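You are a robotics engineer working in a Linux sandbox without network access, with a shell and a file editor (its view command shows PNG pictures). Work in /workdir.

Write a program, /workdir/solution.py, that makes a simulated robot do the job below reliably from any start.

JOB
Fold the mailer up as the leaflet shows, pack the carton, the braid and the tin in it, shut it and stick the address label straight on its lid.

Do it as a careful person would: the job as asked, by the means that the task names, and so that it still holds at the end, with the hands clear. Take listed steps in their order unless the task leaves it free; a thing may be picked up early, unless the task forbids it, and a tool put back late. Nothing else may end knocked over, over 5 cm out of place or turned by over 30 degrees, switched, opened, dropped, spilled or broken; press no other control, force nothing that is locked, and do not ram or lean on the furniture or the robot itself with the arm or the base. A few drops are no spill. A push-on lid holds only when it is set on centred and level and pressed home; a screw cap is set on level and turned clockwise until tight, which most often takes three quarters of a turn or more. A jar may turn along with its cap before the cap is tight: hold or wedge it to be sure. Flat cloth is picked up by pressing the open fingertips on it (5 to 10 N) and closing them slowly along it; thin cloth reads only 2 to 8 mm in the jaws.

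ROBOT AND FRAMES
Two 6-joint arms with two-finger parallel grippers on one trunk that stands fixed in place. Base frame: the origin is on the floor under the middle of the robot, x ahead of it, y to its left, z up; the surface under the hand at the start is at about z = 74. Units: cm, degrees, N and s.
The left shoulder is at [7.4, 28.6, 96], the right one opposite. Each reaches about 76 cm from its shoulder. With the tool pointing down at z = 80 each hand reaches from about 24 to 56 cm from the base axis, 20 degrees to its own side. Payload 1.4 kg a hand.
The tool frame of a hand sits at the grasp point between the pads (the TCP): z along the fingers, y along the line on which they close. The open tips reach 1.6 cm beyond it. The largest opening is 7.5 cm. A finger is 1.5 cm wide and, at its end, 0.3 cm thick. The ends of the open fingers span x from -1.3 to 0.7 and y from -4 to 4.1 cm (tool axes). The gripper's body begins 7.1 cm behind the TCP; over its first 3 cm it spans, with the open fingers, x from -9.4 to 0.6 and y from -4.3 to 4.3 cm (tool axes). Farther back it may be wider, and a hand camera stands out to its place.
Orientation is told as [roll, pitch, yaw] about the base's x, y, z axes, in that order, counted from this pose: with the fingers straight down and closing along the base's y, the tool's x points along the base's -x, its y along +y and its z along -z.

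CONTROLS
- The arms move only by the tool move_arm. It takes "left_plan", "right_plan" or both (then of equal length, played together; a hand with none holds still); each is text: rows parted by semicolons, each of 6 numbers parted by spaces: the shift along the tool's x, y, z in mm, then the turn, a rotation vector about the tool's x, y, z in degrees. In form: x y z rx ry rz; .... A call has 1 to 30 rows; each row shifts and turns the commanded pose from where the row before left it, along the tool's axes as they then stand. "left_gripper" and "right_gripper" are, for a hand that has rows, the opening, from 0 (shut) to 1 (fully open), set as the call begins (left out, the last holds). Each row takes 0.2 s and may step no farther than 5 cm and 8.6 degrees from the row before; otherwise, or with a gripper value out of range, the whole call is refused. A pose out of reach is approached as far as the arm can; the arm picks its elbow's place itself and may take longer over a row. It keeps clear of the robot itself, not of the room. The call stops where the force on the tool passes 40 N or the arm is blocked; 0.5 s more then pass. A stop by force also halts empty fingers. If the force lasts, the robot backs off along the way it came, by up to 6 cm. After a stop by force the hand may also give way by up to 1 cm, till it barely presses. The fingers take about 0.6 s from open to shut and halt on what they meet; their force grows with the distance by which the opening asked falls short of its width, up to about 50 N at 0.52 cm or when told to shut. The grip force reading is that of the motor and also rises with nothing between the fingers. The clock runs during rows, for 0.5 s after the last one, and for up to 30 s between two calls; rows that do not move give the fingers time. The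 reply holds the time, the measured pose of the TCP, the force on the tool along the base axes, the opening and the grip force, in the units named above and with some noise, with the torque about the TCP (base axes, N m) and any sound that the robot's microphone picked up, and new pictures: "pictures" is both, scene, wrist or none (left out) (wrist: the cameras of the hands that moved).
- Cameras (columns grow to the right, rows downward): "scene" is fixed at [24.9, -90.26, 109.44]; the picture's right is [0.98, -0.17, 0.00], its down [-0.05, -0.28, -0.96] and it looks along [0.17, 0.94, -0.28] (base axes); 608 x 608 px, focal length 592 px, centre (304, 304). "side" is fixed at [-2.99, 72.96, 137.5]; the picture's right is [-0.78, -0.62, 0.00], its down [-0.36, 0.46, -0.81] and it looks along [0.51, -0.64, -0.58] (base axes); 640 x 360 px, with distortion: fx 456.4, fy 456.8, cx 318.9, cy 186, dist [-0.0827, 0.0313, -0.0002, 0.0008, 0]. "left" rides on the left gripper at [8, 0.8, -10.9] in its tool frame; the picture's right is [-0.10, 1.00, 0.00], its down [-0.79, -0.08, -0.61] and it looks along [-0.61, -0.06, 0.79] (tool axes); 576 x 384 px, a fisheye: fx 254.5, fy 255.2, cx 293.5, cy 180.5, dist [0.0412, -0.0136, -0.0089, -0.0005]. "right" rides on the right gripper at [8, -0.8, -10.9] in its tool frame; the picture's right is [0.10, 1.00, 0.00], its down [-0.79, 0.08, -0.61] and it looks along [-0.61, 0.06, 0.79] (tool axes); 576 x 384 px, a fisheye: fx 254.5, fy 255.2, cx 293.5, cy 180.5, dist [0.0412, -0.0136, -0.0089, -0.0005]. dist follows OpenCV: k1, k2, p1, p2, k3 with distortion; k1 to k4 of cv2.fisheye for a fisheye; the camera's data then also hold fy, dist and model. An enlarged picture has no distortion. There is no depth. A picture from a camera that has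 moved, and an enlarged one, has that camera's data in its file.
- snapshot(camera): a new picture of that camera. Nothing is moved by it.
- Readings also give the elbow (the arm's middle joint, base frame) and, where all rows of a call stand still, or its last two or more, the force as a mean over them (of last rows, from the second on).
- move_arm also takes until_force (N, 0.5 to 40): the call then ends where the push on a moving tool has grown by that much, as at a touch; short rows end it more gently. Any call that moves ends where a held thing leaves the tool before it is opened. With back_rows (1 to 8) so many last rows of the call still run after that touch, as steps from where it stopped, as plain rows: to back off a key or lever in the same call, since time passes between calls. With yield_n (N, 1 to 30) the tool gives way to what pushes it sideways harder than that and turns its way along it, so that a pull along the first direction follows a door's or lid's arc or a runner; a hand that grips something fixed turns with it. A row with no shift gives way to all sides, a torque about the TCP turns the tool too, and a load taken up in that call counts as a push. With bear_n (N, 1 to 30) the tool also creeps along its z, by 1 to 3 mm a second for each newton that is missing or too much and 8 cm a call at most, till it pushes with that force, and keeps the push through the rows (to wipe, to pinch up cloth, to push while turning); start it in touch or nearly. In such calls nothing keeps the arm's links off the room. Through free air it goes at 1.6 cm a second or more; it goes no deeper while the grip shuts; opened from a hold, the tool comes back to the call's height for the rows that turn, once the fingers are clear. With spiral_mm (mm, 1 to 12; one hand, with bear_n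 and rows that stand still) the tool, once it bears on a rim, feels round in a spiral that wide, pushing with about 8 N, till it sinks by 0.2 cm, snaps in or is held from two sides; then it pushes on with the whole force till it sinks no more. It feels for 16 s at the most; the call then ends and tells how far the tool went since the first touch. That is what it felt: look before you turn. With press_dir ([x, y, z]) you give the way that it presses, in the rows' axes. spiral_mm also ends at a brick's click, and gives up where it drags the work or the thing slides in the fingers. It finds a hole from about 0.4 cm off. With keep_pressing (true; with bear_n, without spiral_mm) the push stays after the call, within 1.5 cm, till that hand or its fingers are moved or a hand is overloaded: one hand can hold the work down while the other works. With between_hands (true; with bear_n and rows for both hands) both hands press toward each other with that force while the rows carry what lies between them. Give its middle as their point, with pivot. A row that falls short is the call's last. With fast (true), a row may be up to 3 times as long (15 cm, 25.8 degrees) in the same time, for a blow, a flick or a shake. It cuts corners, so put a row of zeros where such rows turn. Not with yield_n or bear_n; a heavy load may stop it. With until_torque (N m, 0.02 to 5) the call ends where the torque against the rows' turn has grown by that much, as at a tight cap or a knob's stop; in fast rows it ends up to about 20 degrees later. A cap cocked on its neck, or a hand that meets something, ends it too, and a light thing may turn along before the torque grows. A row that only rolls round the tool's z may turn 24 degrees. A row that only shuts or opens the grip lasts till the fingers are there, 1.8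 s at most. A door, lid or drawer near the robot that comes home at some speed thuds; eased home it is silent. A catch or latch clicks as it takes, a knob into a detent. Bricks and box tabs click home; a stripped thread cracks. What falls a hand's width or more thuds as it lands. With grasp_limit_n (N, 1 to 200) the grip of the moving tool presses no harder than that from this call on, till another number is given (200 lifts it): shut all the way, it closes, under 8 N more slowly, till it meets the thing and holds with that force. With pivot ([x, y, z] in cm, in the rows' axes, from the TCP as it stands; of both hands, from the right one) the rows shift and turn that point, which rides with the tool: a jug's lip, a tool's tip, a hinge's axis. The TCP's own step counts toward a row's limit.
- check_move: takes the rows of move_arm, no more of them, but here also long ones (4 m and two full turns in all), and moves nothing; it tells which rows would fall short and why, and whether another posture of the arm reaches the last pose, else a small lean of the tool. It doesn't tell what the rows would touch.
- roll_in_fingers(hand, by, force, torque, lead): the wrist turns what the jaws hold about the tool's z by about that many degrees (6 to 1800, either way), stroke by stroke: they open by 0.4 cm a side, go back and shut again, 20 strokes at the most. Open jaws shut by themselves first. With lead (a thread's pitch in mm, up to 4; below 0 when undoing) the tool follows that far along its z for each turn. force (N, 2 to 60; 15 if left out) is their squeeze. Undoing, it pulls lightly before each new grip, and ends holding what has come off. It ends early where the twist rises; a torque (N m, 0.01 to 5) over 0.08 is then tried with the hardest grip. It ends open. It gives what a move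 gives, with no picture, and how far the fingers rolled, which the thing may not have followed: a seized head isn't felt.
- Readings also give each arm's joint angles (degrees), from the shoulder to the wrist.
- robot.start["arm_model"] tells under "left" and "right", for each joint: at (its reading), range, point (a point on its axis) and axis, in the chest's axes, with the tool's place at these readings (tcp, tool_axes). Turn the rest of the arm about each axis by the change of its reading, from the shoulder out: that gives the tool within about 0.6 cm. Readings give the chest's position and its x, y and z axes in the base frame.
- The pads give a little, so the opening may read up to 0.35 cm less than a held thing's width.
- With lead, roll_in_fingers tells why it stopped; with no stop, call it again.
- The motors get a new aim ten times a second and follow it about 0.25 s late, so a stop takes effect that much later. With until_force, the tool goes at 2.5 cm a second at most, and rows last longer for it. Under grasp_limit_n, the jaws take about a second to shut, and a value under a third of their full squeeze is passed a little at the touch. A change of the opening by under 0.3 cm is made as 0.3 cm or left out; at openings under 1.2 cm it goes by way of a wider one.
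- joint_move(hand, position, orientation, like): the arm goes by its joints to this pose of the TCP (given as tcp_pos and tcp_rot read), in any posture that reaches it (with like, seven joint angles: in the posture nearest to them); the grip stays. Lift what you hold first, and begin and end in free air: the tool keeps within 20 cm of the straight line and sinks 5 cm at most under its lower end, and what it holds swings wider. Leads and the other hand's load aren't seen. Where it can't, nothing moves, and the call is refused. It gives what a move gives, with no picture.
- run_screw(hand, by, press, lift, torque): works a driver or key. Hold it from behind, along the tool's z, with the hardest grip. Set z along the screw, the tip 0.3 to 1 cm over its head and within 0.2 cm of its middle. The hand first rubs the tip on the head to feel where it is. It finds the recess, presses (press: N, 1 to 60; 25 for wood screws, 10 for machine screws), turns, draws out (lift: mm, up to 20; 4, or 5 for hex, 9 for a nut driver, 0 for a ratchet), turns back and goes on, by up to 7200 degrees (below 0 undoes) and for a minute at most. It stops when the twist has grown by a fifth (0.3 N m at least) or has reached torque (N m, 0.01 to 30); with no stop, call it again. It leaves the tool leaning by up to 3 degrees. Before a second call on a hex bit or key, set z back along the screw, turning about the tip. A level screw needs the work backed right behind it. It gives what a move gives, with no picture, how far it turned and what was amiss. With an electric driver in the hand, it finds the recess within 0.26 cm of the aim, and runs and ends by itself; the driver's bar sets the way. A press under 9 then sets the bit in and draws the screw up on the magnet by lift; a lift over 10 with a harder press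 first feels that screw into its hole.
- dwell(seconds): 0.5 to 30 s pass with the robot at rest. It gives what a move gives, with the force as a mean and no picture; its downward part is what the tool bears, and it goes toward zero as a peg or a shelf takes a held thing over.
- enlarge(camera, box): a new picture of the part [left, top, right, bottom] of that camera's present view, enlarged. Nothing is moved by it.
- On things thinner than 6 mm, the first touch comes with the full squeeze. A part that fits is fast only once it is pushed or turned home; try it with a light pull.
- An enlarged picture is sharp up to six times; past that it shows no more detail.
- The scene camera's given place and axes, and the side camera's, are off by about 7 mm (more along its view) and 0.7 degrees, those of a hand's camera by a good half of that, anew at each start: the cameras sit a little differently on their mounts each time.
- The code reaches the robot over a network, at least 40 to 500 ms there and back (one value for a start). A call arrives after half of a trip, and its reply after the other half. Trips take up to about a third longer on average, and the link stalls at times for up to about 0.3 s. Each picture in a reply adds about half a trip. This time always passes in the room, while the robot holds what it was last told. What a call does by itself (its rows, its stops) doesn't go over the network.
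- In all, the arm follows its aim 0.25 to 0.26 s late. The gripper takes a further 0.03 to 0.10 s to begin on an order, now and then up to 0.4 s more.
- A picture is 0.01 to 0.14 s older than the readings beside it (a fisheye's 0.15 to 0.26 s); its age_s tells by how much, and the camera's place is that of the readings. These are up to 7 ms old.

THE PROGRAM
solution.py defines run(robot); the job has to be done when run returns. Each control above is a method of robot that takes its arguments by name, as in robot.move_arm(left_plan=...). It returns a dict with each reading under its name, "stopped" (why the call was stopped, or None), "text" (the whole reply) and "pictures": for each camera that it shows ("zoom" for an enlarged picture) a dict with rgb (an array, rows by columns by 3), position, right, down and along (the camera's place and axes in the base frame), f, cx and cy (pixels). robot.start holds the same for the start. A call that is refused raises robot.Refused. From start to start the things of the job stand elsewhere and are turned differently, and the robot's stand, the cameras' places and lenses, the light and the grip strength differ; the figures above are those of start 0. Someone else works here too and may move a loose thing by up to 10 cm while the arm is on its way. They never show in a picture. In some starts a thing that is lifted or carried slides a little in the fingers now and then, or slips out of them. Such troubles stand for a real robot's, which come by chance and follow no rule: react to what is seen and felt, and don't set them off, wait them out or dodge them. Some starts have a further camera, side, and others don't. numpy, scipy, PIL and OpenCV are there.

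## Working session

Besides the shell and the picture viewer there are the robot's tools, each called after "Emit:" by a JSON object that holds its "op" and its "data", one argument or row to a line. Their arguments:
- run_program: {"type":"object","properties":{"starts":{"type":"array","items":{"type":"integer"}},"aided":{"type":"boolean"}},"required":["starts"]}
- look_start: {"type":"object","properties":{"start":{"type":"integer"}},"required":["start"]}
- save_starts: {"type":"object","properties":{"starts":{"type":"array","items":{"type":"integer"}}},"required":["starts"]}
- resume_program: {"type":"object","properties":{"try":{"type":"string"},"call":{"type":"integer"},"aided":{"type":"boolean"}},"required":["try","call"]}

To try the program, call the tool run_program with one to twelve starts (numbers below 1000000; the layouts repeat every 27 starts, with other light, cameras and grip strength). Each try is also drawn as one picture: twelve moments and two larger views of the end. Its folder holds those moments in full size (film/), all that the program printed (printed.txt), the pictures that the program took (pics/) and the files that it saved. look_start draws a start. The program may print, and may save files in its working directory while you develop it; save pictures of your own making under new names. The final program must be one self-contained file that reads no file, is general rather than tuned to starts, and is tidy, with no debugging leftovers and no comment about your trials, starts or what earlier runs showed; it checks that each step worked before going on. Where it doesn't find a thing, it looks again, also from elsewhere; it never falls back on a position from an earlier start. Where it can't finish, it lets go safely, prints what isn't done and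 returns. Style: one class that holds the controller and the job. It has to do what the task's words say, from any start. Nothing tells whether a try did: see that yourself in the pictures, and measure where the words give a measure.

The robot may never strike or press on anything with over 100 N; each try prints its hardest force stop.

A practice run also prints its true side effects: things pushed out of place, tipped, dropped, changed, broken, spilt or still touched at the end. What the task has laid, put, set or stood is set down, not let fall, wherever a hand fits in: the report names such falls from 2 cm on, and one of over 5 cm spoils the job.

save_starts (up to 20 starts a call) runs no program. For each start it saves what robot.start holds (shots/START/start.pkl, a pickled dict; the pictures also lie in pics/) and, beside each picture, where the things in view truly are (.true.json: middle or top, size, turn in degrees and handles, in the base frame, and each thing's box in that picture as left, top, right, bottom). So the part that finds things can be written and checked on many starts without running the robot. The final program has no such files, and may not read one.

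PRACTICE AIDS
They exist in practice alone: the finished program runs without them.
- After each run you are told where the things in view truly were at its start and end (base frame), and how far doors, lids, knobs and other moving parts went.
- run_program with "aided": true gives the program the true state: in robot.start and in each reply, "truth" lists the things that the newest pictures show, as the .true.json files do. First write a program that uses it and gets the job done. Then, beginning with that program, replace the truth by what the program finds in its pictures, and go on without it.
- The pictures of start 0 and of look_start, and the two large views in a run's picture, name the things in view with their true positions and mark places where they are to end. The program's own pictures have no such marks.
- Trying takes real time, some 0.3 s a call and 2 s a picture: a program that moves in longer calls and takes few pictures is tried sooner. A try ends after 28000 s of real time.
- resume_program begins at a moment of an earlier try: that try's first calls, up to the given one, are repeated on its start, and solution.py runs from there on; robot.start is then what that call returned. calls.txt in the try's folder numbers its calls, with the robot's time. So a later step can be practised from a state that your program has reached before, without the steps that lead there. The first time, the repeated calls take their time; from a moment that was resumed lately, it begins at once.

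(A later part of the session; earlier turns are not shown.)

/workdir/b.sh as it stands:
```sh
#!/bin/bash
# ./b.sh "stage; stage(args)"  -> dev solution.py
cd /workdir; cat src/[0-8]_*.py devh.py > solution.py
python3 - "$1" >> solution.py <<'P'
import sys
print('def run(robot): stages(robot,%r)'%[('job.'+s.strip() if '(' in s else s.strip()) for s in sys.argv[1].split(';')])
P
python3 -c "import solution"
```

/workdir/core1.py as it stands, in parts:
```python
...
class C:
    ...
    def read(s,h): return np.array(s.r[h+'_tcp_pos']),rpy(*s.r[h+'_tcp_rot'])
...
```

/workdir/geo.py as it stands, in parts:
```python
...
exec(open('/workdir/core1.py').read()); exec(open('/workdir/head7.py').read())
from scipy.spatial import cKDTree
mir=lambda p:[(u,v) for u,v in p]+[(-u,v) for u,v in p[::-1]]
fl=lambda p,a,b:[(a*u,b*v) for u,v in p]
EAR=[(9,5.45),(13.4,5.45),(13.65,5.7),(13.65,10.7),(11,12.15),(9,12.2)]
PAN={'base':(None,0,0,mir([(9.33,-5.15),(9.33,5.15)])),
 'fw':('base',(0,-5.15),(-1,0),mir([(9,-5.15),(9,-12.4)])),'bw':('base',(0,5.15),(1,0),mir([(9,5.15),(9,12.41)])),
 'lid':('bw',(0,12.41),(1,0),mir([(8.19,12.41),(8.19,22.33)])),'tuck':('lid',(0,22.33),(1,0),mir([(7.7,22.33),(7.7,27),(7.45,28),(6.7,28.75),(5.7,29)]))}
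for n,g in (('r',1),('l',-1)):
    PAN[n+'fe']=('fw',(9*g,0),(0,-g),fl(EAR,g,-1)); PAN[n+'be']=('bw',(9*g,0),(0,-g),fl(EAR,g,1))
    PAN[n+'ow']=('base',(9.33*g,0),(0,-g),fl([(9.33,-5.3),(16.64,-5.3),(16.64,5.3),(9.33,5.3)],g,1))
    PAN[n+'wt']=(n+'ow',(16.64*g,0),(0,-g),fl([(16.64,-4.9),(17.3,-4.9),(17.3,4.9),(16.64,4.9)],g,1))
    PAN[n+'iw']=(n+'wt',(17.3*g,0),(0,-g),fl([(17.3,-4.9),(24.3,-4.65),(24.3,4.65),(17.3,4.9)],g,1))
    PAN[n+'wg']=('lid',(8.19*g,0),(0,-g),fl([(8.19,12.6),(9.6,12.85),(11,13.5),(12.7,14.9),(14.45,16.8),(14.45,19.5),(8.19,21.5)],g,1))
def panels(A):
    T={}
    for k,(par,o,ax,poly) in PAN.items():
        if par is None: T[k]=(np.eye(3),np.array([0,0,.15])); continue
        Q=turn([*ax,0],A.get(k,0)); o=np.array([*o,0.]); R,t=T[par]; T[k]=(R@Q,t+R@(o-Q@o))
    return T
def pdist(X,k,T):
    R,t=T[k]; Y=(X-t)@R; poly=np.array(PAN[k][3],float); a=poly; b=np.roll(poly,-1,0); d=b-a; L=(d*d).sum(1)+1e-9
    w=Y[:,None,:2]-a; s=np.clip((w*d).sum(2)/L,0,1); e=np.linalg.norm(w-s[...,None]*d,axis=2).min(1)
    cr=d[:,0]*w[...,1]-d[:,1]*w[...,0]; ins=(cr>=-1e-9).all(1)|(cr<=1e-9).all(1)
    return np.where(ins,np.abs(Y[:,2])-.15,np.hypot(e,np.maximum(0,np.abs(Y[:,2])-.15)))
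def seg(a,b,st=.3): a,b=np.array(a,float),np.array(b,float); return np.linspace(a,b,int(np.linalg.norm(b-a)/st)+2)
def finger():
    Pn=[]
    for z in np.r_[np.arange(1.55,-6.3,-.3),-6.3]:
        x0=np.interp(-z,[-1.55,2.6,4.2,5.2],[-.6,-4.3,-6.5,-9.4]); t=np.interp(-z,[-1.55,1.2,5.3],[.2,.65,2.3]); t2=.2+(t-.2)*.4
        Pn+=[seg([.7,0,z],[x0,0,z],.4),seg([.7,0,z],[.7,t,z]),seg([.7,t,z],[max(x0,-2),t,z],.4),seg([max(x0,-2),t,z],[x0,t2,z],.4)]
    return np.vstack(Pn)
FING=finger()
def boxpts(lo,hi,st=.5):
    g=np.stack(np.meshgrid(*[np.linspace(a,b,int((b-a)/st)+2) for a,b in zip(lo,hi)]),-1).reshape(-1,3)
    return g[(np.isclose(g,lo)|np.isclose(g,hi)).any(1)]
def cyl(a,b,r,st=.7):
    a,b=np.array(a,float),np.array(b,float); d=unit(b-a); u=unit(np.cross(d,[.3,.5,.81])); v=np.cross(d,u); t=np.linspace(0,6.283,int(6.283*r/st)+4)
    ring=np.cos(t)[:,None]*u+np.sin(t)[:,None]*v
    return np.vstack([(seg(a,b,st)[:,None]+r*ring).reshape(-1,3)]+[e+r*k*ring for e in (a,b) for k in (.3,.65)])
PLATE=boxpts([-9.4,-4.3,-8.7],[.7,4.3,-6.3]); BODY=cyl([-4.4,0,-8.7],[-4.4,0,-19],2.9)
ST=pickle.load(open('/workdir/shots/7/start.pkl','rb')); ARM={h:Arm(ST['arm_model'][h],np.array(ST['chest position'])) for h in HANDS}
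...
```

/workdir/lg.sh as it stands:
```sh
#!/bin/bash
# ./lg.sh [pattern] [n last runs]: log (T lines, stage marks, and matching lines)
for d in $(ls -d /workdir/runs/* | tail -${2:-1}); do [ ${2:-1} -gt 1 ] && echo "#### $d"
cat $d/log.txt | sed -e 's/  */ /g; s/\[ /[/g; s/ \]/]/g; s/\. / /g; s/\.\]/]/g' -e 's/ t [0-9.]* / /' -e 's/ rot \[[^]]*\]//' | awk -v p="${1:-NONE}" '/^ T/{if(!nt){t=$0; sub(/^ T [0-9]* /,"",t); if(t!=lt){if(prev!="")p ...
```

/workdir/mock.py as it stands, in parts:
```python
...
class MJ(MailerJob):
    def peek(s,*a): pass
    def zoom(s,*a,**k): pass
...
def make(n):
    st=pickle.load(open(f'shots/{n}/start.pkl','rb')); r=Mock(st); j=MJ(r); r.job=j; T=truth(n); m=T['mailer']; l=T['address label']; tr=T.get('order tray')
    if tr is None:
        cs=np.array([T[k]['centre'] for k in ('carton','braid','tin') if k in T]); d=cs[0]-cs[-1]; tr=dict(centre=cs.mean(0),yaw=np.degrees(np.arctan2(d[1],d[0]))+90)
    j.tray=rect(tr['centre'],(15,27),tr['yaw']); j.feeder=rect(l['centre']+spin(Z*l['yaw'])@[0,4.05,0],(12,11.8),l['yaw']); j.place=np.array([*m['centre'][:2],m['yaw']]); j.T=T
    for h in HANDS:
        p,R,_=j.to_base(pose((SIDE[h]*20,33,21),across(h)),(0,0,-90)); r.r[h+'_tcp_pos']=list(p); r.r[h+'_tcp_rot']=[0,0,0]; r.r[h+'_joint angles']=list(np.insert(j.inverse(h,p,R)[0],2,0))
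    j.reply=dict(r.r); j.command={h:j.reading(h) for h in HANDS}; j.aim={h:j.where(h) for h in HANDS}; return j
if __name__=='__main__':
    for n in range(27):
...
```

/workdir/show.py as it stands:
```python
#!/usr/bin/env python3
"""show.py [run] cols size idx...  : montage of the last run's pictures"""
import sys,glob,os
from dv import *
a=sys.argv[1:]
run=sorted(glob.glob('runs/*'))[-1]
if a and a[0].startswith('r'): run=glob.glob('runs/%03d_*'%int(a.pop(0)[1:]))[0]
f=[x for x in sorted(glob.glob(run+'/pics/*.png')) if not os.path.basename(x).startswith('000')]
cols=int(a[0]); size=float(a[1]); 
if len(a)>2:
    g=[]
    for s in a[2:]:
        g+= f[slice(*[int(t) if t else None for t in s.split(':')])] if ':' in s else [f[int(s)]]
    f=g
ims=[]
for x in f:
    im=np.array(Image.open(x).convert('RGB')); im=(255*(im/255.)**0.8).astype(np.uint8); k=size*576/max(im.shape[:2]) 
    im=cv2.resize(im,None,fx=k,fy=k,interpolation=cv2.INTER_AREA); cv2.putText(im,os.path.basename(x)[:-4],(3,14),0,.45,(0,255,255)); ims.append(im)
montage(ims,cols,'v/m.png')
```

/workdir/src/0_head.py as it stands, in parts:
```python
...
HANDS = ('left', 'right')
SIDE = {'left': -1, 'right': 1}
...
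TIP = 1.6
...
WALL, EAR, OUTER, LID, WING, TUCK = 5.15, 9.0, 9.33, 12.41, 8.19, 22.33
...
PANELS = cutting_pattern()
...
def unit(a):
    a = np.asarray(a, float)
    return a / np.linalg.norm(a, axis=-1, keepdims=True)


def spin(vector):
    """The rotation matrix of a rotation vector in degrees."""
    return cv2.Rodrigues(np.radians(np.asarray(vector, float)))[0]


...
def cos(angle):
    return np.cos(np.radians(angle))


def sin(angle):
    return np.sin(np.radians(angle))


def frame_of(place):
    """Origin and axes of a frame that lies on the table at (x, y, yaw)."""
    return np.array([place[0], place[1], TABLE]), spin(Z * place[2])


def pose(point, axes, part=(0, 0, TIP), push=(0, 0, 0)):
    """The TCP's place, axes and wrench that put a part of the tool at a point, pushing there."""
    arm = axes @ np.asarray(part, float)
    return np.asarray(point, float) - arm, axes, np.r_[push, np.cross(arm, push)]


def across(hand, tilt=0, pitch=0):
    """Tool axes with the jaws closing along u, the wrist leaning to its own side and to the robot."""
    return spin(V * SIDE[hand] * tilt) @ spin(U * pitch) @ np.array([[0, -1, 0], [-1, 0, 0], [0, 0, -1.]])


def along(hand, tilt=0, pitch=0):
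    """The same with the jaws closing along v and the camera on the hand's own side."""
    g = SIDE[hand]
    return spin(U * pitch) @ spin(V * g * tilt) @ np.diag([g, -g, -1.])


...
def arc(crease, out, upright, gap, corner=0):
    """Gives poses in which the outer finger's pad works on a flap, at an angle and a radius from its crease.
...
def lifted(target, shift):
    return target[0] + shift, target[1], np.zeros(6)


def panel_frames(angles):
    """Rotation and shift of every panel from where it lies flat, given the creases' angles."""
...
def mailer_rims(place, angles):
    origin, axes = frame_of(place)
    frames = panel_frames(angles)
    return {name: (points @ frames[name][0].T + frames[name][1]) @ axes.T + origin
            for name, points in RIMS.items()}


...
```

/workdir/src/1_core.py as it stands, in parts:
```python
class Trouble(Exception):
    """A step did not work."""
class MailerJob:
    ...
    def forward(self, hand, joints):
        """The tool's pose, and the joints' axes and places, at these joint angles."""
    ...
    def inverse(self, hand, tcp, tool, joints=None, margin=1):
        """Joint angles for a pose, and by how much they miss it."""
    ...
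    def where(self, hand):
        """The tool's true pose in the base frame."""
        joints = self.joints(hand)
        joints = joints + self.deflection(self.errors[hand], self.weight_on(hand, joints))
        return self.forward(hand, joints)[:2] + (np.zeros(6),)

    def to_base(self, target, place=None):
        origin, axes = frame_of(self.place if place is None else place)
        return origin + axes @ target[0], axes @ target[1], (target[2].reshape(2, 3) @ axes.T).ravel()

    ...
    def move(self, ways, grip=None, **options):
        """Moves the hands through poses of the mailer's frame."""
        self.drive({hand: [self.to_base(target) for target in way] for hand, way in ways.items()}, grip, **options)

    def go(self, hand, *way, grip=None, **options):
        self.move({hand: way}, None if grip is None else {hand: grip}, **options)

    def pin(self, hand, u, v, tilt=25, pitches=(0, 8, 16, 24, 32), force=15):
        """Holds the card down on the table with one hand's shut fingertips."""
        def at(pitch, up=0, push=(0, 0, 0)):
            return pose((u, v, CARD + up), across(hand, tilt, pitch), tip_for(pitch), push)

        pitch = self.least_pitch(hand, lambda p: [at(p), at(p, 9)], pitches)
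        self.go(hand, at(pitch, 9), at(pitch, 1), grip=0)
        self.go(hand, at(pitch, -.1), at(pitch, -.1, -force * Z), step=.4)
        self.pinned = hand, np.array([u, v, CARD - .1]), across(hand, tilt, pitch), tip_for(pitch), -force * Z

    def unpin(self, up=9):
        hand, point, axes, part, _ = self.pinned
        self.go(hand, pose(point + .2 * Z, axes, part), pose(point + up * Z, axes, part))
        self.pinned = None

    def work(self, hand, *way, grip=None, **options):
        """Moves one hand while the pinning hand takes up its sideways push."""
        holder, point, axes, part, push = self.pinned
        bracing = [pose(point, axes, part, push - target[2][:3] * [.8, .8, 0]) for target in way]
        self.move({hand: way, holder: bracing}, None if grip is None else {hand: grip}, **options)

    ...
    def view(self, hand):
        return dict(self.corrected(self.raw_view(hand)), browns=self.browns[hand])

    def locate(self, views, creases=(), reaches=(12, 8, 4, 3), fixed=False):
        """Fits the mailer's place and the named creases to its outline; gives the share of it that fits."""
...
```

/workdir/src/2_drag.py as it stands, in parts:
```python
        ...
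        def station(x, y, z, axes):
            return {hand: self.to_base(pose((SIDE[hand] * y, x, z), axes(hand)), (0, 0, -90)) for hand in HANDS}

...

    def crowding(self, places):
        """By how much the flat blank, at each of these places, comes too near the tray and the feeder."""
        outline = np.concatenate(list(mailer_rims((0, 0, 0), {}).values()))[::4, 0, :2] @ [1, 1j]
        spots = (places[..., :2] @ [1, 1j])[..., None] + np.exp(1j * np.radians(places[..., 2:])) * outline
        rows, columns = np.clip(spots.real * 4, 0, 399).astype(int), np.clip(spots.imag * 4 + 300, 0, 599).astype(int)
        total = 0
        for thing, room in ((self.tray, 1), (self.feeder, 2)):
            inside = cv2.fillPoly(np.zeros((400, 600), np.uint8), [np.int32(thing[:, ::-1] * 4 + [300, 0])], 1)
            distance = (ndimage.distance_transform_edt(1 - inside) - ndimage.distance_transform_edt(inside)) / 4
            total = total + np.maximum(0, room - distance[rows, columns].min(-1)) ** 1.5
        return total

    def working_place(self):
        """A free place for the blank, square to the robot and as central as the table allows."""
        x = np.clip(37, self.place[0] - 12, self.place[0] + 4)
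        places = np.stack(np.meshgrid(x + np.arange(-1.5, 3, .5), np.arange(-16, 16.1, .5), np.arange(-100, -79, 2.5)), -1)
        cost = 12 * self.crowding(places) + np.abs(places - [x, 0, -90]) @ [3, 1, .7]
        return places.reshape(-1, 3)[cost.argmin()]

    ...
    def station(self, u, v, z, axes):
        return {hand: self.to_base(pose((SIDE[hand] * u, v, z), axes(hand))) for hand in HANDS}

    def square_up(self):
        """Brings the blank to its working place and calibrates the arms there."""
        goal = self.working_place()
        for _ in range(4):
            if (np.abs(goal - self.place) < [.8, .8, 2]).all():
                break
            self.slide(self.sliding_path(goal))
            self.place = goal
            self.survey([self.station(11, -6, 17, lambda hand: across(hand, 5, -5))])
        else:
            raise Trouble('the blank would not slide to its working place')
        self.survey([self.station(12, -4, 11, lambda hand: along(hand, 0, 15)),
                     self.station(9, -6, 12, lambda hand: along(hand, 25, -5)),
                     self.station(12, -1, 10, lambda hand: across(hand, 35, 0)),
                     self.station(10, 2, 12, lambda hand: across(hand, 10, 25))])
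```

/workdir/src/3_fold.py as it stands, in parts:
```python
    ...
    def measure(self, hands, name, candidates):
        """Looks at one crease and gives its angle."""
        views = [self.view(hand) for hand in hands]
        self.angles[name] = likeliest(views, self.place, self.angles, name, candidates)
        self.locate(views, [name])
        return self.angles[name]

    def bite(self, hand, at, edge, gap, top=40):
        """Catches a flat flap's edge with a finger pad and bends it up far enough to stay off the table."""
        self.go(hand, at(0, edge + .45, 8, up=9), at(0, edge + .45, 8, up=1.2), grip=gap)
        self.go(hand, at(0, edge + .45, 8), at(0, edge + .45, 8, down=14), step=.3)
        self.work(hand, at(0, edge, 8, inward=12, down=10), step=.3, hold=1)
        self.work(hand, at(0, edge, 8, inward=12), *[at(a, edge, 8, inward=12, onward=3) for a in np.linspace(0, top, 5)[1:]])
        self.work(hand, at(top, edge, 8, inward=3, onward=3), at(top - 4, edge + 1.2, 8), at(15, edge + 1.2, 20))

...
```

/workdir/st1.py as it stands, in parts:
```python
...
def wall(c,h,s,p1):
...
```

```bash
cd /workdir; python3 - <<'E'
s=open('mock.py').read()
s=s[:s.index("if __name__")]
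s+='''
from scipy.spatial import cKDTree
def seg(a,b,st=.5): a,b=np.array(a,float),np.array(b,float); return np.linspace(a,b,int(np.linalg.norm(b-a)/st)+2)
def finger():
    Pn=[]
    for z in np.r_[np.arange(1.55,-6.3,-.5),-6.3]:
        x0=np.interp(-z,[-1.55,2.6,4.2,5.2],[-.6,-4.3,-6.5,-9.4]); t=np.interp(-z,[-1.55,1.2,5.3],[.2,.65,2.3]); t2=.2+(t-.2)*.4
        Pn+=[seg([.7,0,z],[x0,0,z]),seg([.7,0,z],[.7,t,z]),seg([.7,t,z],[max(x0,-2),t,z]),seg([max(x0,-2),t,z],[x0,t2,z])]
    return np.vstack(Pn)
FING=finger()
def boxpts(lo,hi,st=.8):
    g=np.stack(np.meshgrid(*[np.linspace(a,b,int((b-a)/st)+2) for a,b in zip(lo,hi)]),-1).reshape(-1,3)
    return g[(np.isclose(g,lo)|np.isclose(g,hi)).any(1)]
def cyl(a,b,r,st=1.):
    a,b=np.array(a,float),np.array(b,float); d=unit(b-a); u=unit(np.cross(d,[.3,.5,.81])); v=np.cross(d,u); t=np.linspace(0,6.283,int(6.283*r/st)+4)
    ring=np.cos(t)[:,None]*u+np.sin(t)[:,None]*v
    return np.vstack([(seg(a,b,st)[:,None]+r*ring).reshape(-1,3)]+[e+r*.5*ring for e in (a,b)])
PLATE=boxpts([-9.4,-4.3,-8.7],[.7,4.3,-6.3]); BODY=cyl([-4.4,0,-8.7],[-4.4,0,-19],2.9)
CAM={h:np.r_[boxpts([7,-.8*SIDE[h]-1.3,-13.5],[10,-.8*SIDE[h]+1.3,-10.4]),cyl([-2,0,-12],[8,-.8*SIDE[h],-12],.5)] for h in HANDS}
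def parts(j,h,p,R,gap,q0=None):
    q,e=j.inverse(h,p,R,q0); _,_,A,Pt=j.forward(h,q); f=lambda X:p+X@R.T; w=p+R@[-4.4,0,-16.6]; r=j.arms[h]['range']
    return dict(f1=f(FING+[0,gap/2,0]),f2=f(FING*[1,-1,1]-[0,gap/2,0]),plate=f(PLATE),body=f(BODY),cam=f(CAM[h]),motor=cyl(w,w+unit(Pt[4]-w)*8.5,2.9),wrist=cyl(w+unit(Pt[4]-w)*4,Pt[3],2.8),fore=cyl(Pt[3],Pt[2],3.5,2)),q,(np.minimum(q-r[:,0],r[:,1]-q) if e<.2 else np.r_[-e,np.ones(5)*99])
def boxd(X,c,yaw,half): return np.linalg.norm(np.maximum(0,np.abs((X-c)@spin(Z*yaw))-half),axis=1).min()
def pdist(X,k,T):
    R,t=T[k]; Y=(X-t)@R; poly=np.array(PANELS[k][3],float); a=poly; b=np.roll(poly,-1,0); d=b-a; L=(d*d).sum(1)+1e-9
    w=Y[:,None,:2]-a; s=np.clip((w*d).sum(2)/L,0,1); e=np.linalg.norm(w-s[...,None]*d,axis=2).min(1)
    cr=d[:,0]*w[...,1]-d[:,1]*w[...,0]; ins=(cr>=-1e-9).all(1)|(cr<=1e-9).all(1)
    return np.where(ins,np.abs(Y[:,2])-.15,np.hypot(e,np.maximum(0,np.abs(Y[:,2])-.15)))
def room(j,H):
    l=j.T['address label']; B=spin(Z*l['yaw']); out=[]
    (c,sz,a)=cv2.minAreaRect(np.float32(j.tray))
    for h,(P,q,m) in H.items():
        out.append(('joint',m.min()/3,f'{h[0]}{m.argmin()}'))
        for n,X in P.items():
            out+=[('feeder',min(boxd(X,l['centre']+B@[0,4.05,-3.75],l['yaw'],[6,5.9,3.75]),boxd(X,l['centre'],l['yaw'],[3,4.25,0])),h[0]+n),('tray',boxd(X,[*c,75],a,[sz[0]/2,sz[1]/2,1]),h[0]+n),('beam',boxd(X,[0,0,85.75],0,[14.5,60,2.75])-1,h[0]+n)]
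            if n not in('f1','f2'): out.append(('table',X[:,2].min()-74,h[0]+n))
    if len(H)==2:
        A,Bb=[np.vstack(list(H[h][0].values())) for h in HANDS]; d,i=cKDTree(A).query(Bb,distance_upper_bound=4); k=d.argmin()
        nm=lambda h,i:list(H[h][0])[np.searchsorted(np.cumsum([len(x) for x in H[h][0].values()]),i,'right')]
        if d[k]<4: out.append(('hands',d[k]-1,nm('left',i[k])+'-'+nm('right',k)))
    return out
def audit(j,lim=1.5,every=3):
    """worst clearances of the moves since the last audit"""
    worst={}; qs={h:None for h in HANDS}
    for ci,(P,gap) in enumerate(j.robot.trace):
        n=max(map(len,P.values()))
        for k in sorted(set(list(range(1,n,every))+[n-1])):
            H={h:parts(j,h,*P[h][min(k,len(P[h])-1)],gap[h],qs[h]) for h in HANDS}; qs={h:H[h][1] for h in HANDS}
            for w,d,n_ in room(j,H):
                if d<worst.get(w,(lim,))[0]: worst[w]=(d,n_,ci)
    j.robot.trace=[]; return ' '.join(f'{w}:{d:.1f}({n}@{c})' for w,(d,n,c) in worst.items())
def check(j,A,poses,lim=.6,skip=()):
    """poses: hand -> (p,R,w,gap) in the mailer frame"""
    T=panel_frames(A); o,B=frame_of(j.place); H={h:parts(j,h,*j.to_base(ps[:3])[:2],ps[3]) for h,ps in poses.items()}
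    out=[f'{w}:{d:.1f}({n})' for w,d,n in room(j,H) if d<1.5]
    for h in H:
        for n,X in H[h][0].items():
            for k in PANELS:
                d=pdist((X-o)@B,k,T).min()
                if d<lim and k not in skip: out.append(f'{h[0]}.{n}-{k} {d:.1f}')
    return ', '.join(out)
def draw(j,A,poses,s=7):
    T=panel_frames(A); ims=[]; o_,B=frame_of(j.place)
    X={h:(np.vstack(list(parts(j,h,*j.to_base(ps[:3])[:2],ps[3])[0].values()))-o_)@B for h,ps in poses.items()}
    for M,o in (([[1,0,0],[0,0,-1]],(200,300)),([[0,1,0],[0,0,-1]],(200,300)),([[1,0,0],[0,-1,0]],(200,190))):
        im=np.full((330,400,3),255,np.uint8); pr=lambda Y:np.int32(Y@np.array(M).T*s+o)
        for h,Y in X.items():
            q=pr(Y); q=q[(q[:,0]>=0)&(q[:,0]<400)&(q[:,1]>=0)&(q[:,1]<330)]; im[q[:,1],q[:,0]]=(200,0,0) if h=='left' else (0,130,0)
        for k in PANELS: R,t=T[k]; cv2.polylines(im,[pr(np.c_[PANELS[k][3],np.zeros(len(PANELS[k][3]))]@R.T+t)],True,(0,90,220))
        ims.append(im)
    cv2.imwrite('/workdir/v/m.png',np.hstack(ims))
def dry(args):
    n,names=args; j=make(n); o=f'{n}'
    for name in names:
        quiet=name.startswith('-'); name=name.lstrip('-')
        try: exec('j.'+name+('' if '(' in name else '()'))
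        except Trouble as e: o+=f' [{name}] '+str(e)+' '+' '.join(f'{f.name}:{f.lineno}' for f in traceback.extract_tb(e.__traceback__)[2:]); break
        if name=='square_up': o+=f' {j.place}'
        if quiet: j.robot.trace=[]
        else: a=audit(j); o+=f' [{name[:22]}] '+a if a else ''
    return o+f' t={j.robot.t:.0f}'
if __name__=='__main__':
    from multiprocessing import Pool
    ns=eval(sys.argv[2]) if len(sys.argv)>2 else range(27)
    for o in Pool(2).map(dry,[(n,[x.strip() for x in sys.argv[1].split(';')]) for n in ns]): print(o)
'''
open('mock.py','w').write(s)
E
export OMP_NUM_THREADS=1 OPENBLAS_NUM_THREADS=1; time python3 mock.py "square_up; crease_back_ear('right'); crease_back_ear('left')"
```

```text
0 [ 37.   3. -90.] [square_up] hands:-0.8(motor-motor@5) t=70
1 [ 37.   0. -90.] [square_up] hands:-0.8(motor-motor@5) t=68
2 [ 37.  10. -90.] [square_up] hands:-0.0(motor-motor@5) t=68
3 [ 37.   1. -90.] [square_up] hands:-0.7(motor-motor@5) t=66
4 [ 37.    0.  -92.5] [square_up] hands:-0.8(motor-motor@5) t=69
5 [ 37.   3. -90.] [square_up] hands:-0.8(motor-motor@5) t=68
6 [ 37.    3.5 -90. ] [square_up] hands:-0.8(motor-motor@5) t=68
7 [ 37.    1.5 -90. ] [square_up] hands:-0.9(motor-motor@5) t=66
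8 [ 37.   0. -90.] [square_up] hands:-0.8(motor-motor@5) t=70
9 [ 37.  -1. -90.] [square_up] hands:-0.7(motor-motor@5) t=67
10 [ 37.   0. -95.] [square_up] hands:-0.8(motor-motor@5) [crease_back_ear('right] tray:0.0(rf2@3) t=69
11 [ 37.   0. -90.] [square_up] hands:-0.8(motor-motor@5) t=68
12 [ 37.   0. -90.] [square_up] hands:-0.8(motor-motor@5) t=66
13 [ 37.   0. -90.] [square_up] hands:-0.8(motor-motor@5) t=68
14 [ 38.5   0.  -90. ] [square_up] hands:-0.7(motor-motor@5) t=71
15 [ 37.   3. -90.] [square_up] hands:-0.8(motor-motor@5) t=69
16 [ 37.   0. -90.] [square_up] hands:-0.8(motor-motor@5) t=67
17 [ 37.   0. -90.] [square_up] hands:-0.8(motor-motor@5) t=68
18 [ 37.    9.5 -90. ] [square_up] hands:-0.1(motor-motor@5) t=68
19 [ 37.   0. -90.] [square_up] hands:-0.8(motor-motor@5) t=68
20 [ 37.   0. -90.] [square_up] hands:-0.8(motor-motor@5) t=68
21 [ 36.2   7.5 -90. ] [square_up] hands:-0.6(motor-motor@5) t=66
22 [ 37.   -1.5 -90. ] [square_up] hands:-0.7(motor-motor@5) [crease_back_ear('left'] feeder:0.6(lf1@7) t=70
23 [ 37.    7.5 -90. ] [square_up] hands:-0.5(motor-motor@5) t=67
24 [ 37.    2.5 -90. ] [square_up] hands:-0.9(motor-motor@5) t=67
25 [ 37.  10. -90.] [square_up] hands:-0.0(motor-motor@5) t=68
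26 [ 37.   0. -90.] [square_up] hands:-0.8(motor-motor@5) t=68
real	0m30.934s
user	0m51.878s
sys	0m0.918s
```

```bash
cd /workdir; python3 - <<'E'
s=open('src/2_drag.py').read()
s=s.replace('''def crowding(self, places):
        """By how much the flat blank, at each of these places, comes too near the tray and the feeder."""
        outline = np.concatenate(list(mailer_rims((0, 0, 0), {}).values()))[::4, 0, :2] @ [1, 1j]
''','''def crowding(self, places, extra=()):
        """By how much the flat blank, at each of these places, comes too near the tray and the feeder."""
        outline = np.r_[np.concatenate(list(mailer_rims((0, 0, 0), {}).values()))[::4, 0, :2] @ [1, 1j], extra]
''')
s=s.replace("""        cost = 12 * self.crowding(places) +""","""        elbow_room = [u + 1j * v for u in (-23, 19) for v in range(-10, 17, 2)]
        cost = 12 * self.crowding(places, elbow_room) +""")
s=s.replace("self.station(12, -4, 11, lambda hand: along(hand, 0, 15))","self.station(15, -4, 11, lambda hand: along(hand, 0, 15))")
open('src/2_drag.py','w').write(s)
E
export OMP_NUM_THREADS=1 OPENBLAS_NUM_THREADS=1; ./b.sh "look_around; square_up; crease_back_ear('right'); crease_back_ear('left')"; python3 mock.py "square_up; crease_back_ear('right'); crease_back_ear('left')" | tr '\n' '|' | sed 's/  */ /g'
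```

```text
0 [ 37. 3. -90.] t=70|1 [ 37. 0. -90.] t=68|2 [ 37. 10. -90.] t=68|3 [ 37. 1. -90.] t=66|4 [ 37. 0. -92.5] t=69|5 [ 37. 3. -90.] t=68|6 [ 37. 3.5 -90. ] t=68|7 [ 37. 1.5 -90. ] t=66|8 [ 37. -4. -90.] t=68|9 [ 37. -1.5 -90. ] t=67|10 [ 37. 5.5 -92.5] t=70|11 [ 37. -1. -90.] t=68|12 [ 37. 0. -90.] t=66|13 [ 37. 0. -90.] t=68|14 [ 38.5 1. -90. ] t=71|15 [ 37. 3. -90.] t=69|16 [ 37. -2.5 -90. ] t=66|17 [ 37. -2. -90.] t=68|18 [ 37. 9.5 -90. ] t=68|19 [ 37. 0. -90.] t=68|20 [ 37. 0. -90.] t=68|21 [ 36.2 7.5 -90. ] t=66|22 [ 37. -6.5 -90. ] t=68|23 [ 37. 7.5 -90. ] t=67|24 [ 37. 2.5 -90. ] t=67|25 [ 37. 10. -90.] t=68|26 [ 37. 0. -90.] t=68|
```

Emit:
{"op": "run_program", "data": {
  "starts": [2],
  "aided": true
}}

```text
start 2: the program ran to its end; ended at 132 s after 66 calls; force stops 0; side effects: none; picture: runs/046_start2/film.png
truly, at the start (base frame, cm): mailer middle [39.3, 2.9, 74.1], turned -25.0 degrees; carton middle [33.9, -24.0, 75.2], turned -113.0 degrees; mailer inside top [39.5, 3.2, 74.3], turned -25.0 degrees; braid middle [41.3, -27.5, 75.2], turned -120.0 degrees; tin middle [48.8, -31.1, 75.2], turned -108.0 degrees; address label middle [38.7, 43.0, 81.5], turned -68.0 degrees; mailer left outer wall middle [27.6, 8.4, 74.1], turned to -0.0 degrees (shut 90.0, open 0.0); mailer left wall top middle [24.0, 10.2, 74.1], turned to 0.0 degrees (shut 90.0, open 0.0); mailer left inner wall middle [20.4, 11.8, 74.1], turned to 0.0 degrees (shut 90.0, open 0.0); mailer left front ear middle [25.4, -0.1, 74.1], turned to -0.0 degrees (shut 90.0, open 0.0); mailer left back ear middle [32.8, 15.5, 74.1], turned to 0.0 degrees (shut 90.0, open 0.0); mailer front wall middle [35.5, -5.0, 74.1], turned to 0.0 degrees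 (shut 90.0, open 0.0); mailer back wall middle [43.1, 10.8, 74.1], turned to -0.0 degrees (shut 90.0, open 0.0); mailer left lid wing middle [36.9, 23.2, 74.1], turned to 0.0 degrees (shut 90.0, open 0.0); mailer lid middle [46.8, 18.6, 74.1], turned to -0.0 degrees (shut 90.0, open 0.0); order tray middle [41.3, -27.5, 74.6], turned -116.0 degrees
truly, at the end (base frame, cm): mailer middle [36.0, 10.3, 74.2], turned -89.0 degrees; carton middle [33.9, -24.0, 75.2], turned -113.0 degrees; mailer inside top [36.4, 10.3, 74.3], turned -89.0 degrees; braid middle [41.3, -27.5, 75.2], turned -120.0 degrees; tin middle [48.8, -31.1, 75.2], turned -108.0 degrees; address label middle [38.7, 43.0, 81.5], turned -68.0 degrees; mailer left back ear middle [44.6, 19.2, 76.4], turned to 93.8 degrees (shut 90.0, open 0.0); mailer right back ear middle [44.7, 1.5, 76.4], turned to 93.2 degrees (shut 90.0, open 0.0); mailer back wall middle [44.8, 10.4, 74.1], turned to -0.0 degrees (shut 90.0, open 0.0); mailer left outer wall middle [35.9, 23.3, 74.1], turned to -0.0 degrees (shut 90.0, open 0.0); mailer left lid wing middle [53.2, 21.3, 74.2], turned to 0.1 degrees (shut 90.0, open 0.0); mailer left wall top middle [35.8, 27.3, 74.2], turned to 0.0 degrees (shut 90.0, open 0.0); mailer lid middle [53.5, 10.5, 74.2], turned to 0.0 degrees (shut 90.0, open 0.0); mailer right lid wing middle [53.5, -0.4, 74.2], turned to 0.1 degrees (shut 90.0, open 0.0); mailer right outer wall middle [36.1, -2.7, 74.2], turned to 0.0 degrees (shut 90.0, open 0.0); mailer left inner wall middle [35.8, 31.2, 74.2], turned to -0.0 degrees (shut 90.0, open 0.0)
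truly, parts that move: mailer left outer wall turns from 90 (shut) to 0 (open) degrees: -0 at the start, -0 to -0 on the way, -0 at the end; mailer left wall top turns from 90 (shut) to 0 (open) degrees: 0 at the start, 0 to 0 on the way, 0 at the end; mailer left inner wall turns from 90 (shut) to 0 (open) degrees: 0 at the start, 0 to 0 on the way, -0 at the end; mailer left front ear turns from 90 (shut) to 0 (open) degrees: -0 at the start, -0 to -0 on the way, 0 at the end; mailer left back ear turns from 90 (shut) to 0 (open) degrees: 0 at the start, 0 to 172 on the way, 93.8 at the end; mailer front wall turns from 90 (shut) to 0 (open) degrees: 0 at the start, 0 to 0 on the way, 0 at the end; mailer back wall turns from 90 (shut) to 0 (open) degrees: -0 at the start, -0 to -0 on the way, -0 at the end; mailer left lid wing turns from 90 (shut) to 0 (open) degrees: 0 at the start, 0 to 0.1 on the way, 0.1 at the end
```

```bash
cd /workdir; ./lg.sh
```

```text
== look_around from call 0 real 0
2 r aim [13 30 25] err [-0.12 -0.08 -0.09] F [-1 4 2] g 7.51 
 T 3 [[39.3, 2.9, 74.1], -25.0, 0]
== cal 6 0.56 [-0.84 -0.21 -1.11 -0.49 0.13 1.7 0.05 -0.03 0.16 0.27 0.12 -0.05 0.05 0.18 0.42 0.46] [1.47 -0.66 -0.79 -3.32 1.22 2.35 0.47 0.04 -0.62 -0.32 0.24 0.13 0.05 0.18 0.41 0.46] [39.92 3.36 -24.36]
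== square_up from call 11 real 20
== goal [37 10.5 -90] [0]
16 r aim [11 -6 17] err [-0.24 0.14 -0.02] F [3 -4 -1] g 7.48 
 T 17 [[36.6, 9.5, 74.2], -76.0, 0]
== cal 2 0.72 [-0.97 -0.18 -1.17 -0.53 0.17 1.67 0.05 -0.02 0.17 0.27 0.13 -0.06 0.05 0.18 0.43 0.47] [1.54 -0.54 -0.91 -3.36 1.28 2.48 0.48 0.04 -0.62 -0.33 0.24 0.1 0.05 0.18 0.4 0.47] [40 3.42 -24.33 37.25 9.98 -75.11]
23 r aim [11 -6 17] err [-0.05 -0.03 -0.25] F [0 1 -2] g 7.51 
 T 24 [[36.1, 10.2, 74.1], -89.0, 0]
== cal 2 0.91 [-0.9 -0.12 -1.2 -0.61 0.18 1.73 0.06 -0.01 0.16 0.28 0.12 -0.04 0.05 0.19 0.44 0.47] [1.44 -0.65 -0.76 -3.41 1.31 2.52 0.48 0.03 -0.63 -0.33 0.24 0.11 0.05 0.18 0.4 0.48] [40.02 3.34 -24.41 37.27 9.91 -75.19 36.77 10.65 -88.5]
== cal 8 0.86 [-0.85 -0.2 -1 -0.72 0.32 1.86 0.07 0 0.12 0.35 0.19 -0 0.04 0.18 0.44 0.44] [1.5 -0.62 -0.97 -3.13 1.5 2.52 0.46 0.02 -0.63 -0.42 0.32 0.1 0.05 0.16 0.39 0.48] [39.99 3.36 -24.35 37.25 9.92 -75.12 36.74 10.66 -88.43 36.81 10.7 -88.42]
== job.crease_back_ear('right') from call 38 real 95
46 r aim [3.69 8.2 2] err [0.22 0.13 -0.03] F [4 -5 6] g 4.47 
 T 47 rbe=172 [[36.1, 9.8, 74.2], -89.0, 0]
49 l aim [-2.5 7.5 9.2] err [0.03 0.12 -0.15] F [1 -1 -2] g 0.0 
 T 50 rbe=93 [[36.1, 9.8, 74.2], -89.0, 0]
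== loc 0.78 [36.69 10.47 -88.52] {'right back ear': 91}
== job.crease_back_ear('left') from call 52 real 143
60 l aim [-3.69 8.2 2] err [-0.29 -0.08 -0.02] F [-3 -2 9] g 4.44 
 T 61 lbe=172 rbe=93 [[36.0, 10.3, 74.2], -89.0, 0]
63 r aim [2.5 7.5 9.2] err [-0.07 0.05 -0.27] F [-1 -1 -2] g 0.0 
 T 64 lbe=94 rbe=93 [[36.0, 10.3, 74.2], -89.0, 0]
== loc 0.77 [36.6 10.94 -88.56] {'left back ear': 92}
== end at call 66 real 188
```

```bash
cd /workdir
python3 - <<'E'
s=open('src/1_core.py').read()
s=s.replace("force=15):","force=15, above=9):").replace("self.go(hand, at(pitch, 9), at(pitch, 1), grip=0)","self.go(hand, at(pitch, above), at(pitch, 1), grip=0)")
open('src/1_core.py','w').write(s)
E
cat >> src/3_fold.py <<'E'

    def park(self, hand, axes, u=18, v=-3, z=14, grip=None):
        self.go(hand, pose((SIDE[hand] * u, v, z), axes), grip=grip)

    def stand_front_wall(self):
        """Folds the front wall right over onto the base, so that it springs back to stand upright."""
        edge, gap = LID - WALL, 4.5
        at = arc((4, -WALL, 0), -V, along('right'), gap)
        self.park('right', across('right', 10))
        self.park('right', along('right'), v=-9)
        for _ in range(5):
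            self.pin('left', -2, -2.5, 32, force=18)
            self.bite('right', at, edge, gap, 30)
            self.work('right', at(2, edge + .7, 20), at(2, edge - .4, 20),
                      *[at(a, edge - .9, 20, onward=4) for a in (12, 20, 35, 50, 70, 85, 98)], step=1)
            self.peek('right')
            self.work('right', at(70, edge - .9, 20), at(35, edge - .6, 20), at(25, edge + 1.5, 15))
            self.unpin(3)
            if self.measure(['right'], 'front', range(0, 91, 5)) > 25:
                break
        else:
            raise Trouble('the front wall would not fold')
        self.pin('left', -5, 3.3, 28, above=3)
        at = arc((5.5, -WALL, 0), -V, along('right', 30), gap, .7)
        self.work('right', at(30, edge + 1, 20), at(35, edge - 1, 20),
                  *[at(a, edge - 1.3, 20 + (a - 60) / 8, onward=3 * (a > 90), up=.15) for a in range(60, 166, 15)],
                  at(180, edge - 1.3, 35, down=5, up=.6), step=1, hold=2)
        self.peek('right')
        self.work('right', *[at(a, edge - 1.3, 20 + (a - 60) / 8, up=.3) for a in range(165, 89, -15)], at(78, edge - 1.3, 15), step=1.5)
        self.peek('right')
        self.angles['front'] = 90

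    def on_front_wall(self, hand, u, lean=0, push=(0, 0, 0)):
        """The pose in which the jaws straddle the front wall, which leans outward by so many degrees."""
        turn = spin(U * lean)
        return pose(turn @ (SIDE[hand] * u, 0, 3) + (0, -WALL, 0), turn @ along(hand, 40), (-.6, 0, TIP), push)

    def swing_front_ear(self, hand):
        """Sweeps a standing front ear inward with the far finger and pinches it flat against its wall."""
        g, gap, radius = SIDE[hand], 4.8, 3.3

        def at(angle, up=0):
            return pose((g * (EAR + radius * cos(angle)), -WALL + radius * sin(angle), 3 + up), along(hand, 40),
                        (-.6, -g * gap / 2, TIP))

        self.go(hand, at(-35, 7), at(-35), grip=gap)
        self.go(hand, *[at(a) for a in range(-15, 136, 15)], step=1)
        self.peek(hand)
        self.go(hand, self.on_front_wall(hand, 5.8), grip=0, hold=6, step=.5, grasp_limit_n=25)
        self.peek(hand)
        return [at(a) for a in range(135, 59, -15)] + [at(60, 7)]

    def crease_front_ears(self):
        self.go('right', self.on_front_wall('right', 5.5), step=1)
        self.go('right', self.on_front_wall('right', 5.5), grip=0, hold=5, grasp_limit_n=40)
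        self.go('right', self.on_front_wall('right', 5.5, push=-10 * Z), step=1)
        self.unpin()
        self.park('left', across('left', 15))
        self.park('left', along('left', 30), 14, -8)
        ways = {'left': self.swing_front_ear('left')}
        self.go('left', self.on_front_wall('left', 5.8, push=-10 * Z))
        self.go('right', self.on_front_wall('right', 5.5))
        self.go('right', self.on_front_wall('right', 5.5), grip=4.8, hold=2)
        self.go('right', lifted(self.on_front_wall('right', 5.5), 7 * Z))
        ways['right'] = self.swing_front_ear('right')
        self.zoom()
        self.move({hand: [self.on_front_wall(hand, 5.8, lean, -8 * Z) for lean in (6, 12)] for hand in HANDS}, step=1, hold=2)
        self.peek('right')
        self.move({hand: [self.on_front_wall(hand, 5.8, 3)] for hand in HANDS}, step=1)
        self.move({hand: [self.on_front_wall(hand, 5.8, 3)] for hand in HANDS}, dict.fromkeys(HANDS, 4.8), hold=2)
        self.move(ways, step=1.5)
        self.angles.update({'front': 87, 'left front ear': 92, 'right front ear': 92})
        self.locate([self.view(hand) for hand in HANDS], ['front', 'left front ear', 'right front ear'])
        self.zoom()
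E
export OMP_NUM_THREADS=1 OPENBLAS_NUM_THREADS=1; S="crease_back_ear('right'); crease_back_ear('left'); stand_front_wall; crease_front_ears"; ./b.sh "look_around; square_up; $S"; python3 mock.py "-square_up; -crease_back_ear('right'); -crease_back_ear('left'); stand_front_wall; crease_front_ears" "[0,2,3,7,8,9,12,21,22,26]"
```

```text
0 [ 37.   3. -90.] [stand_front_wall] hands:-0.8(plate-f2@7) t=146
2 [ 37.  10. -90.] [stand_front_wall] hands:-0.8(plate-f2@6) [crease_front_ears] feeder:1.1(lcam@7) t=144
3 [ 37.   1. -90.] [stand_front_wall] hands:-0.9(plate-f2@6) t=142
7 [ 37.    1.5 -90. ] [stand_front_wall] hands:-0.9(plate-f2@6) t=142
8 [ 37.  -4. -90.] [stand_front_wall] hands:-0.7(plate-f2@6) table:1.5(lplate@7) t=145
9 [ 37.   -1.5 -90. ] [stand_front_wall] hands:-0.8(plate-f2@6) t=143
12 [ 37.   0. -90.] [stand_front_wall] hands:-0.8(plate-f2@6) [crease_front_ears] feeder:0.8(lcam@7) t=142
21 [ 36.2   7.5 -90. ] [stand_front_wall] hands:-0.9(plate-f2@6) [crease_front_ears] feeder:1.3(lcam@7) t=143
22 [ 37.   -6.5 -90. ] [stand_front_wall] hands:-0.7(plate-f2@6) table:1.3(lplate@7) t=145
26 [ 37.   0. -90.] [stand_front_wall] hands:-0.8(plate-f2@6) t=144
```

```bash
cd /workdir; python3 - <<'E'
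s=open('src/3_fold.py').read()
s=s.replace("""        at = arc((4, -WALL, 0), -V, along('right'), gap)
""","""        upright = arc((4, -WALL, 0), -V, along('right'), gap)
        at = arc((5.5, -WALL, 0), -V, along('right', 30), gap, .7)
""").replace("self.bite('right', at, edge, gap, 30)","self.bite('right', upright, edge, gap, 30)")
s=s.replace("""            self.work('right', at(2, edge + .7, 20), at(2, edge - .4, 20),
""","""            self.work('right', at(10, edge + 1.2, 20), at(2, edge + .7, 20), at(2, edge - .4, 20),
""")
s=s.replace("""        self.pin('left', -5, 3.3, 28, above=3)
        at = arc((5.5, -WALL, 0), -V, along('right', 30), gap, .7)
""","""        self.pin('left', -5, 3.3, 28, above=3)
""")
s=s.replace("""3 + up), along(hand, 40),
                        (-.6, -g * gap / 2, TIP))""","""3 + up),
                        along(hand, np.interp(angle, (-35, 60), (22, 40))), (-.6, -g * gap / 2, TIP))""")
s=s.replace("self.park('left', along('left', 30), 14, -8)","self.park('left', along('left', 22), 14, -8)")
open('src/3_fold.py','w').write(s)
E
export OMP_NUM_THREADS=1 OPENBLAS_NUM_THREADS=1; S="crease_back_ear('right'); crease_back_ear('left'); stand_front_wall; crease_front_ears"; ./b.sh "look_around; square_up; $S"; python3 mock.py "-square_up; -crease_back_ear('right'); -crease_back_ear('left'); stand_front_wall; crease_front_ears" "[0,2,7,12,21,22]"
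```

```text
0 [ 37.   3. -90.] [stand_front_wall] hands:-0.8(plate-f2@7) t=146
2 [ 37.  10. -90.] [stand_front_wall] hands:-0.8(plate-f2@6) [crease_front_ears] feeder:1.1(lcam@7) t=144
7 [ 37.    1.5 -90. ] [stand_front_wall] hands:-0.9(plate-f2@6) t=142
12 [ 37.   0. -90.] [stand_front_wall] hands:-0.8(plate-f2@6) [crease_front_ears] feeder:0.8(lcam@7) t=142
21 [ 36.2   7.5 -90. ] [stand_front_wall] hands:-0.9(plate-f2@6) beam:0.8(rplate@9) t=142
22 [ 37.   -6.5 -90. ] [stand_front_wall] hands:-0.7(plate-f2@6) table:1.3(lplate@7) t=144
```

Emit:
{"op": "resume_program", "data": {
  "try": "046_start2",
  "call": 66,
  "aided": true
}}

```text
start 2: the program ran to its end; ended at 182 s after 21 calls; force stops 1, the hardest at 40 N; side effects: parcel is still touched; parcel front is still touched; picture: runs/047_start2/film.png
truly, at the start (base frame, cm): mailer middle [39.3, 2.9, 74.1], turned -25.0 degrees; carton middle [33.9, -24.0, 75.2], turned -113.0 degrees; mailer inside top [39.5, 3.2, 74.3], turned -25.0 degrees; braid middle [41.3, -27.5, 75.2], turned -120.0 degrees; tin middle [48.8, -31.1, 75.2], turned -108.0 degrees; address label middle [38.7, 43.0, 81.5], turned -68.0 degrees; mailer left outer wall middle [27.6, 8.4, 74.1], turned to -0.0 degrees (shut 90.0, open 0.0); mailer left wall top middle [24.0, 10.2, 74.1], turned to 0.0 degrees (shut 90.0, open 0.0); mailer left inner wall middle [20.4, 11.8, 74.1], turned to 0.0 degrees (shut 90.0, open 0.0); mailer left front ear middle [25.4, -0.1, 74.1], turned to -0.0 degrees (shut 90.0, open 0.0); mailer left back ear middle [32.8, 15.5, 74.1], turned to 0.0 degrees (shut 90.0, open 0.0); mailer front wall middle [35.5, -5.0, 74.1], turned to 0.0 degrees (shut 90.0, open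 0.0); mailer back wall middle [43.1, 10.8, 74.1], turned to -0.0 degrees (shut 90.0, open 0.0); mailer left lid wing middle [36.9, 23.2, 74.1], turned to 0.0 degrees (shut 90.0, open 0.0); mailer lid middle [46.8, 18.6, 74.1], turned to -0.0 degrees (shut 90.0, open 0.0); order tray middle [41.3, -27.5, 74.6], turned -116.0 degrees
truly, at the end (base frame, cm): mailer middle [36.0, 10.0, 74.1], turned -87.0 degrees; carton middle [33.9, -24.0, 75.2], turned -113.0 degrees; mailer inside top [36.4, 10.1, 74.3], turned -87.0 degrees; braid middle [41.3, -27.5, 75.2], turned -120.0 degrees; tin middle [48.8, -31.1, 75.2], turned -108.0 degrees; address label middle [38.7, 43.0, 81.5], turned -68.0 degrees; mailer front wall middle [27.2, 9.6, 74.2], turned to 1.0 degrees (shut 90.0, open 0.0); mailer right front ear middle [27.9, -1.7, 74.2], turned to 0.1 degrees (shut 90.0, open 0.0); mailer left front ear middle [26.7, 20.9, 74.2], turned to 0.0 degrees (shut 90.0, open 0.0); mailer left outer wall middle [35.3, 23.0, 74.2], turned to 0.0 degrees (shut 90.0, open 0.0); mailer back wall middle [44.8, 10.5, 74.2], turned to 0.0 degrees (shut 90.0, open 0.0); mailer left back ear middle [44.1, 19.4, 76.4], turned to 90.7 degrees (shut 90.0, open 0.0); mailer left wall top middle [35.1, 27.0, 74.2], turned to 0.0 degrees (shut 90.0, open 0.0); mailer right outer wall middle [36.6, -2.9, 74.2], turned to 0.0 degrees (shut 90.0, open 0.0); mailer right back ear middle [45.1, 1.6, 76.4], turned to 93.1 degrees (shut 90.0, open 0.0); mailer right wall top middle [36.8, -6.9, 74.2], turned to 0.0 degrees (shut 90.0, open 0.0)
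truly, parts that move: mailer left outer wall turns from 90 (shut) to 0 (open) degrees: -0 at the start, -0 to 0.1 on the way, 0 at the end; mailer left wall top turns from 90 (shut) to 0 (open) degrees: 0 at the start, 0 to 0 on the way, 0 at the end; mailer left inner wall turns from 90 (shut) to 0 (open) degrees: 0 at the start, 0 to 0 on the way, 0 at the end; mailer left front ear turns from 90 (shut) to 0 (open) degrees: -0 at the start, -0 to -0 on the way, 0 at the end; mailer left back ear turns from 90 (shut) to 0 (open) degrees: 0 at the start, 0 to 172 on the way, 90.7 at the end; mailer front wall turns from 90 (shut) to 0 (open) degrees: 0 at the start, 0 to 1 on the way, 1 at the end; mailer back wall turns from 90 (shut) to 0 (open) degrees: -0 at the start, -0 to -0 on the way, 0 at the end; mailer left lid wing turns from 90 (shut) to 0 (open) degrees: 0 at the start, 0 to 0.1 on the way, 0.1 at the end
```

```bash
cd /workdir; ./lg.sh; python3 show.py 4 .5
```

```text
== stand_front_wall from call 66 real 0
76 l aim [-2 -2.5 0.2] err [-0.23 -0.74 -0.46] F [-4 5 28] g 0.0 
 T 77 lbe=94 rbe=93 [[36.0, 10.2, 74.1], -88.0, 0]
== loc 0.92 [36.58 11.06 -87.52] {'front': 1}
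86 r aim [4 -9.21 3.94] err [0.11 -0.9 -3.42] F [-2 1 2] g 4.55 stopped in row 6 (left hand): the force on the tool passed i 
86 l aim [-2 -2.5 0.2] err [0.52 -0.57 0.07] F [-1 1 6] g 0.0 stopped in row 6 (left hand): the force on the tool passed i 
ERR Trouble('a move was cut short: stopped in row 6 (left hand): the force on the tool passed its limit at 40 N (the readings are from after the stop); the commanded pose is now the measured one') stand_front_wall:826 bite:786 work:560 move:536 drive:906 drive
 T 87 fw=1 lbe=91 rbe=93 [[36.0, 10.0, 74.1], -87.0, 0]
== end at call 87 real 73
```

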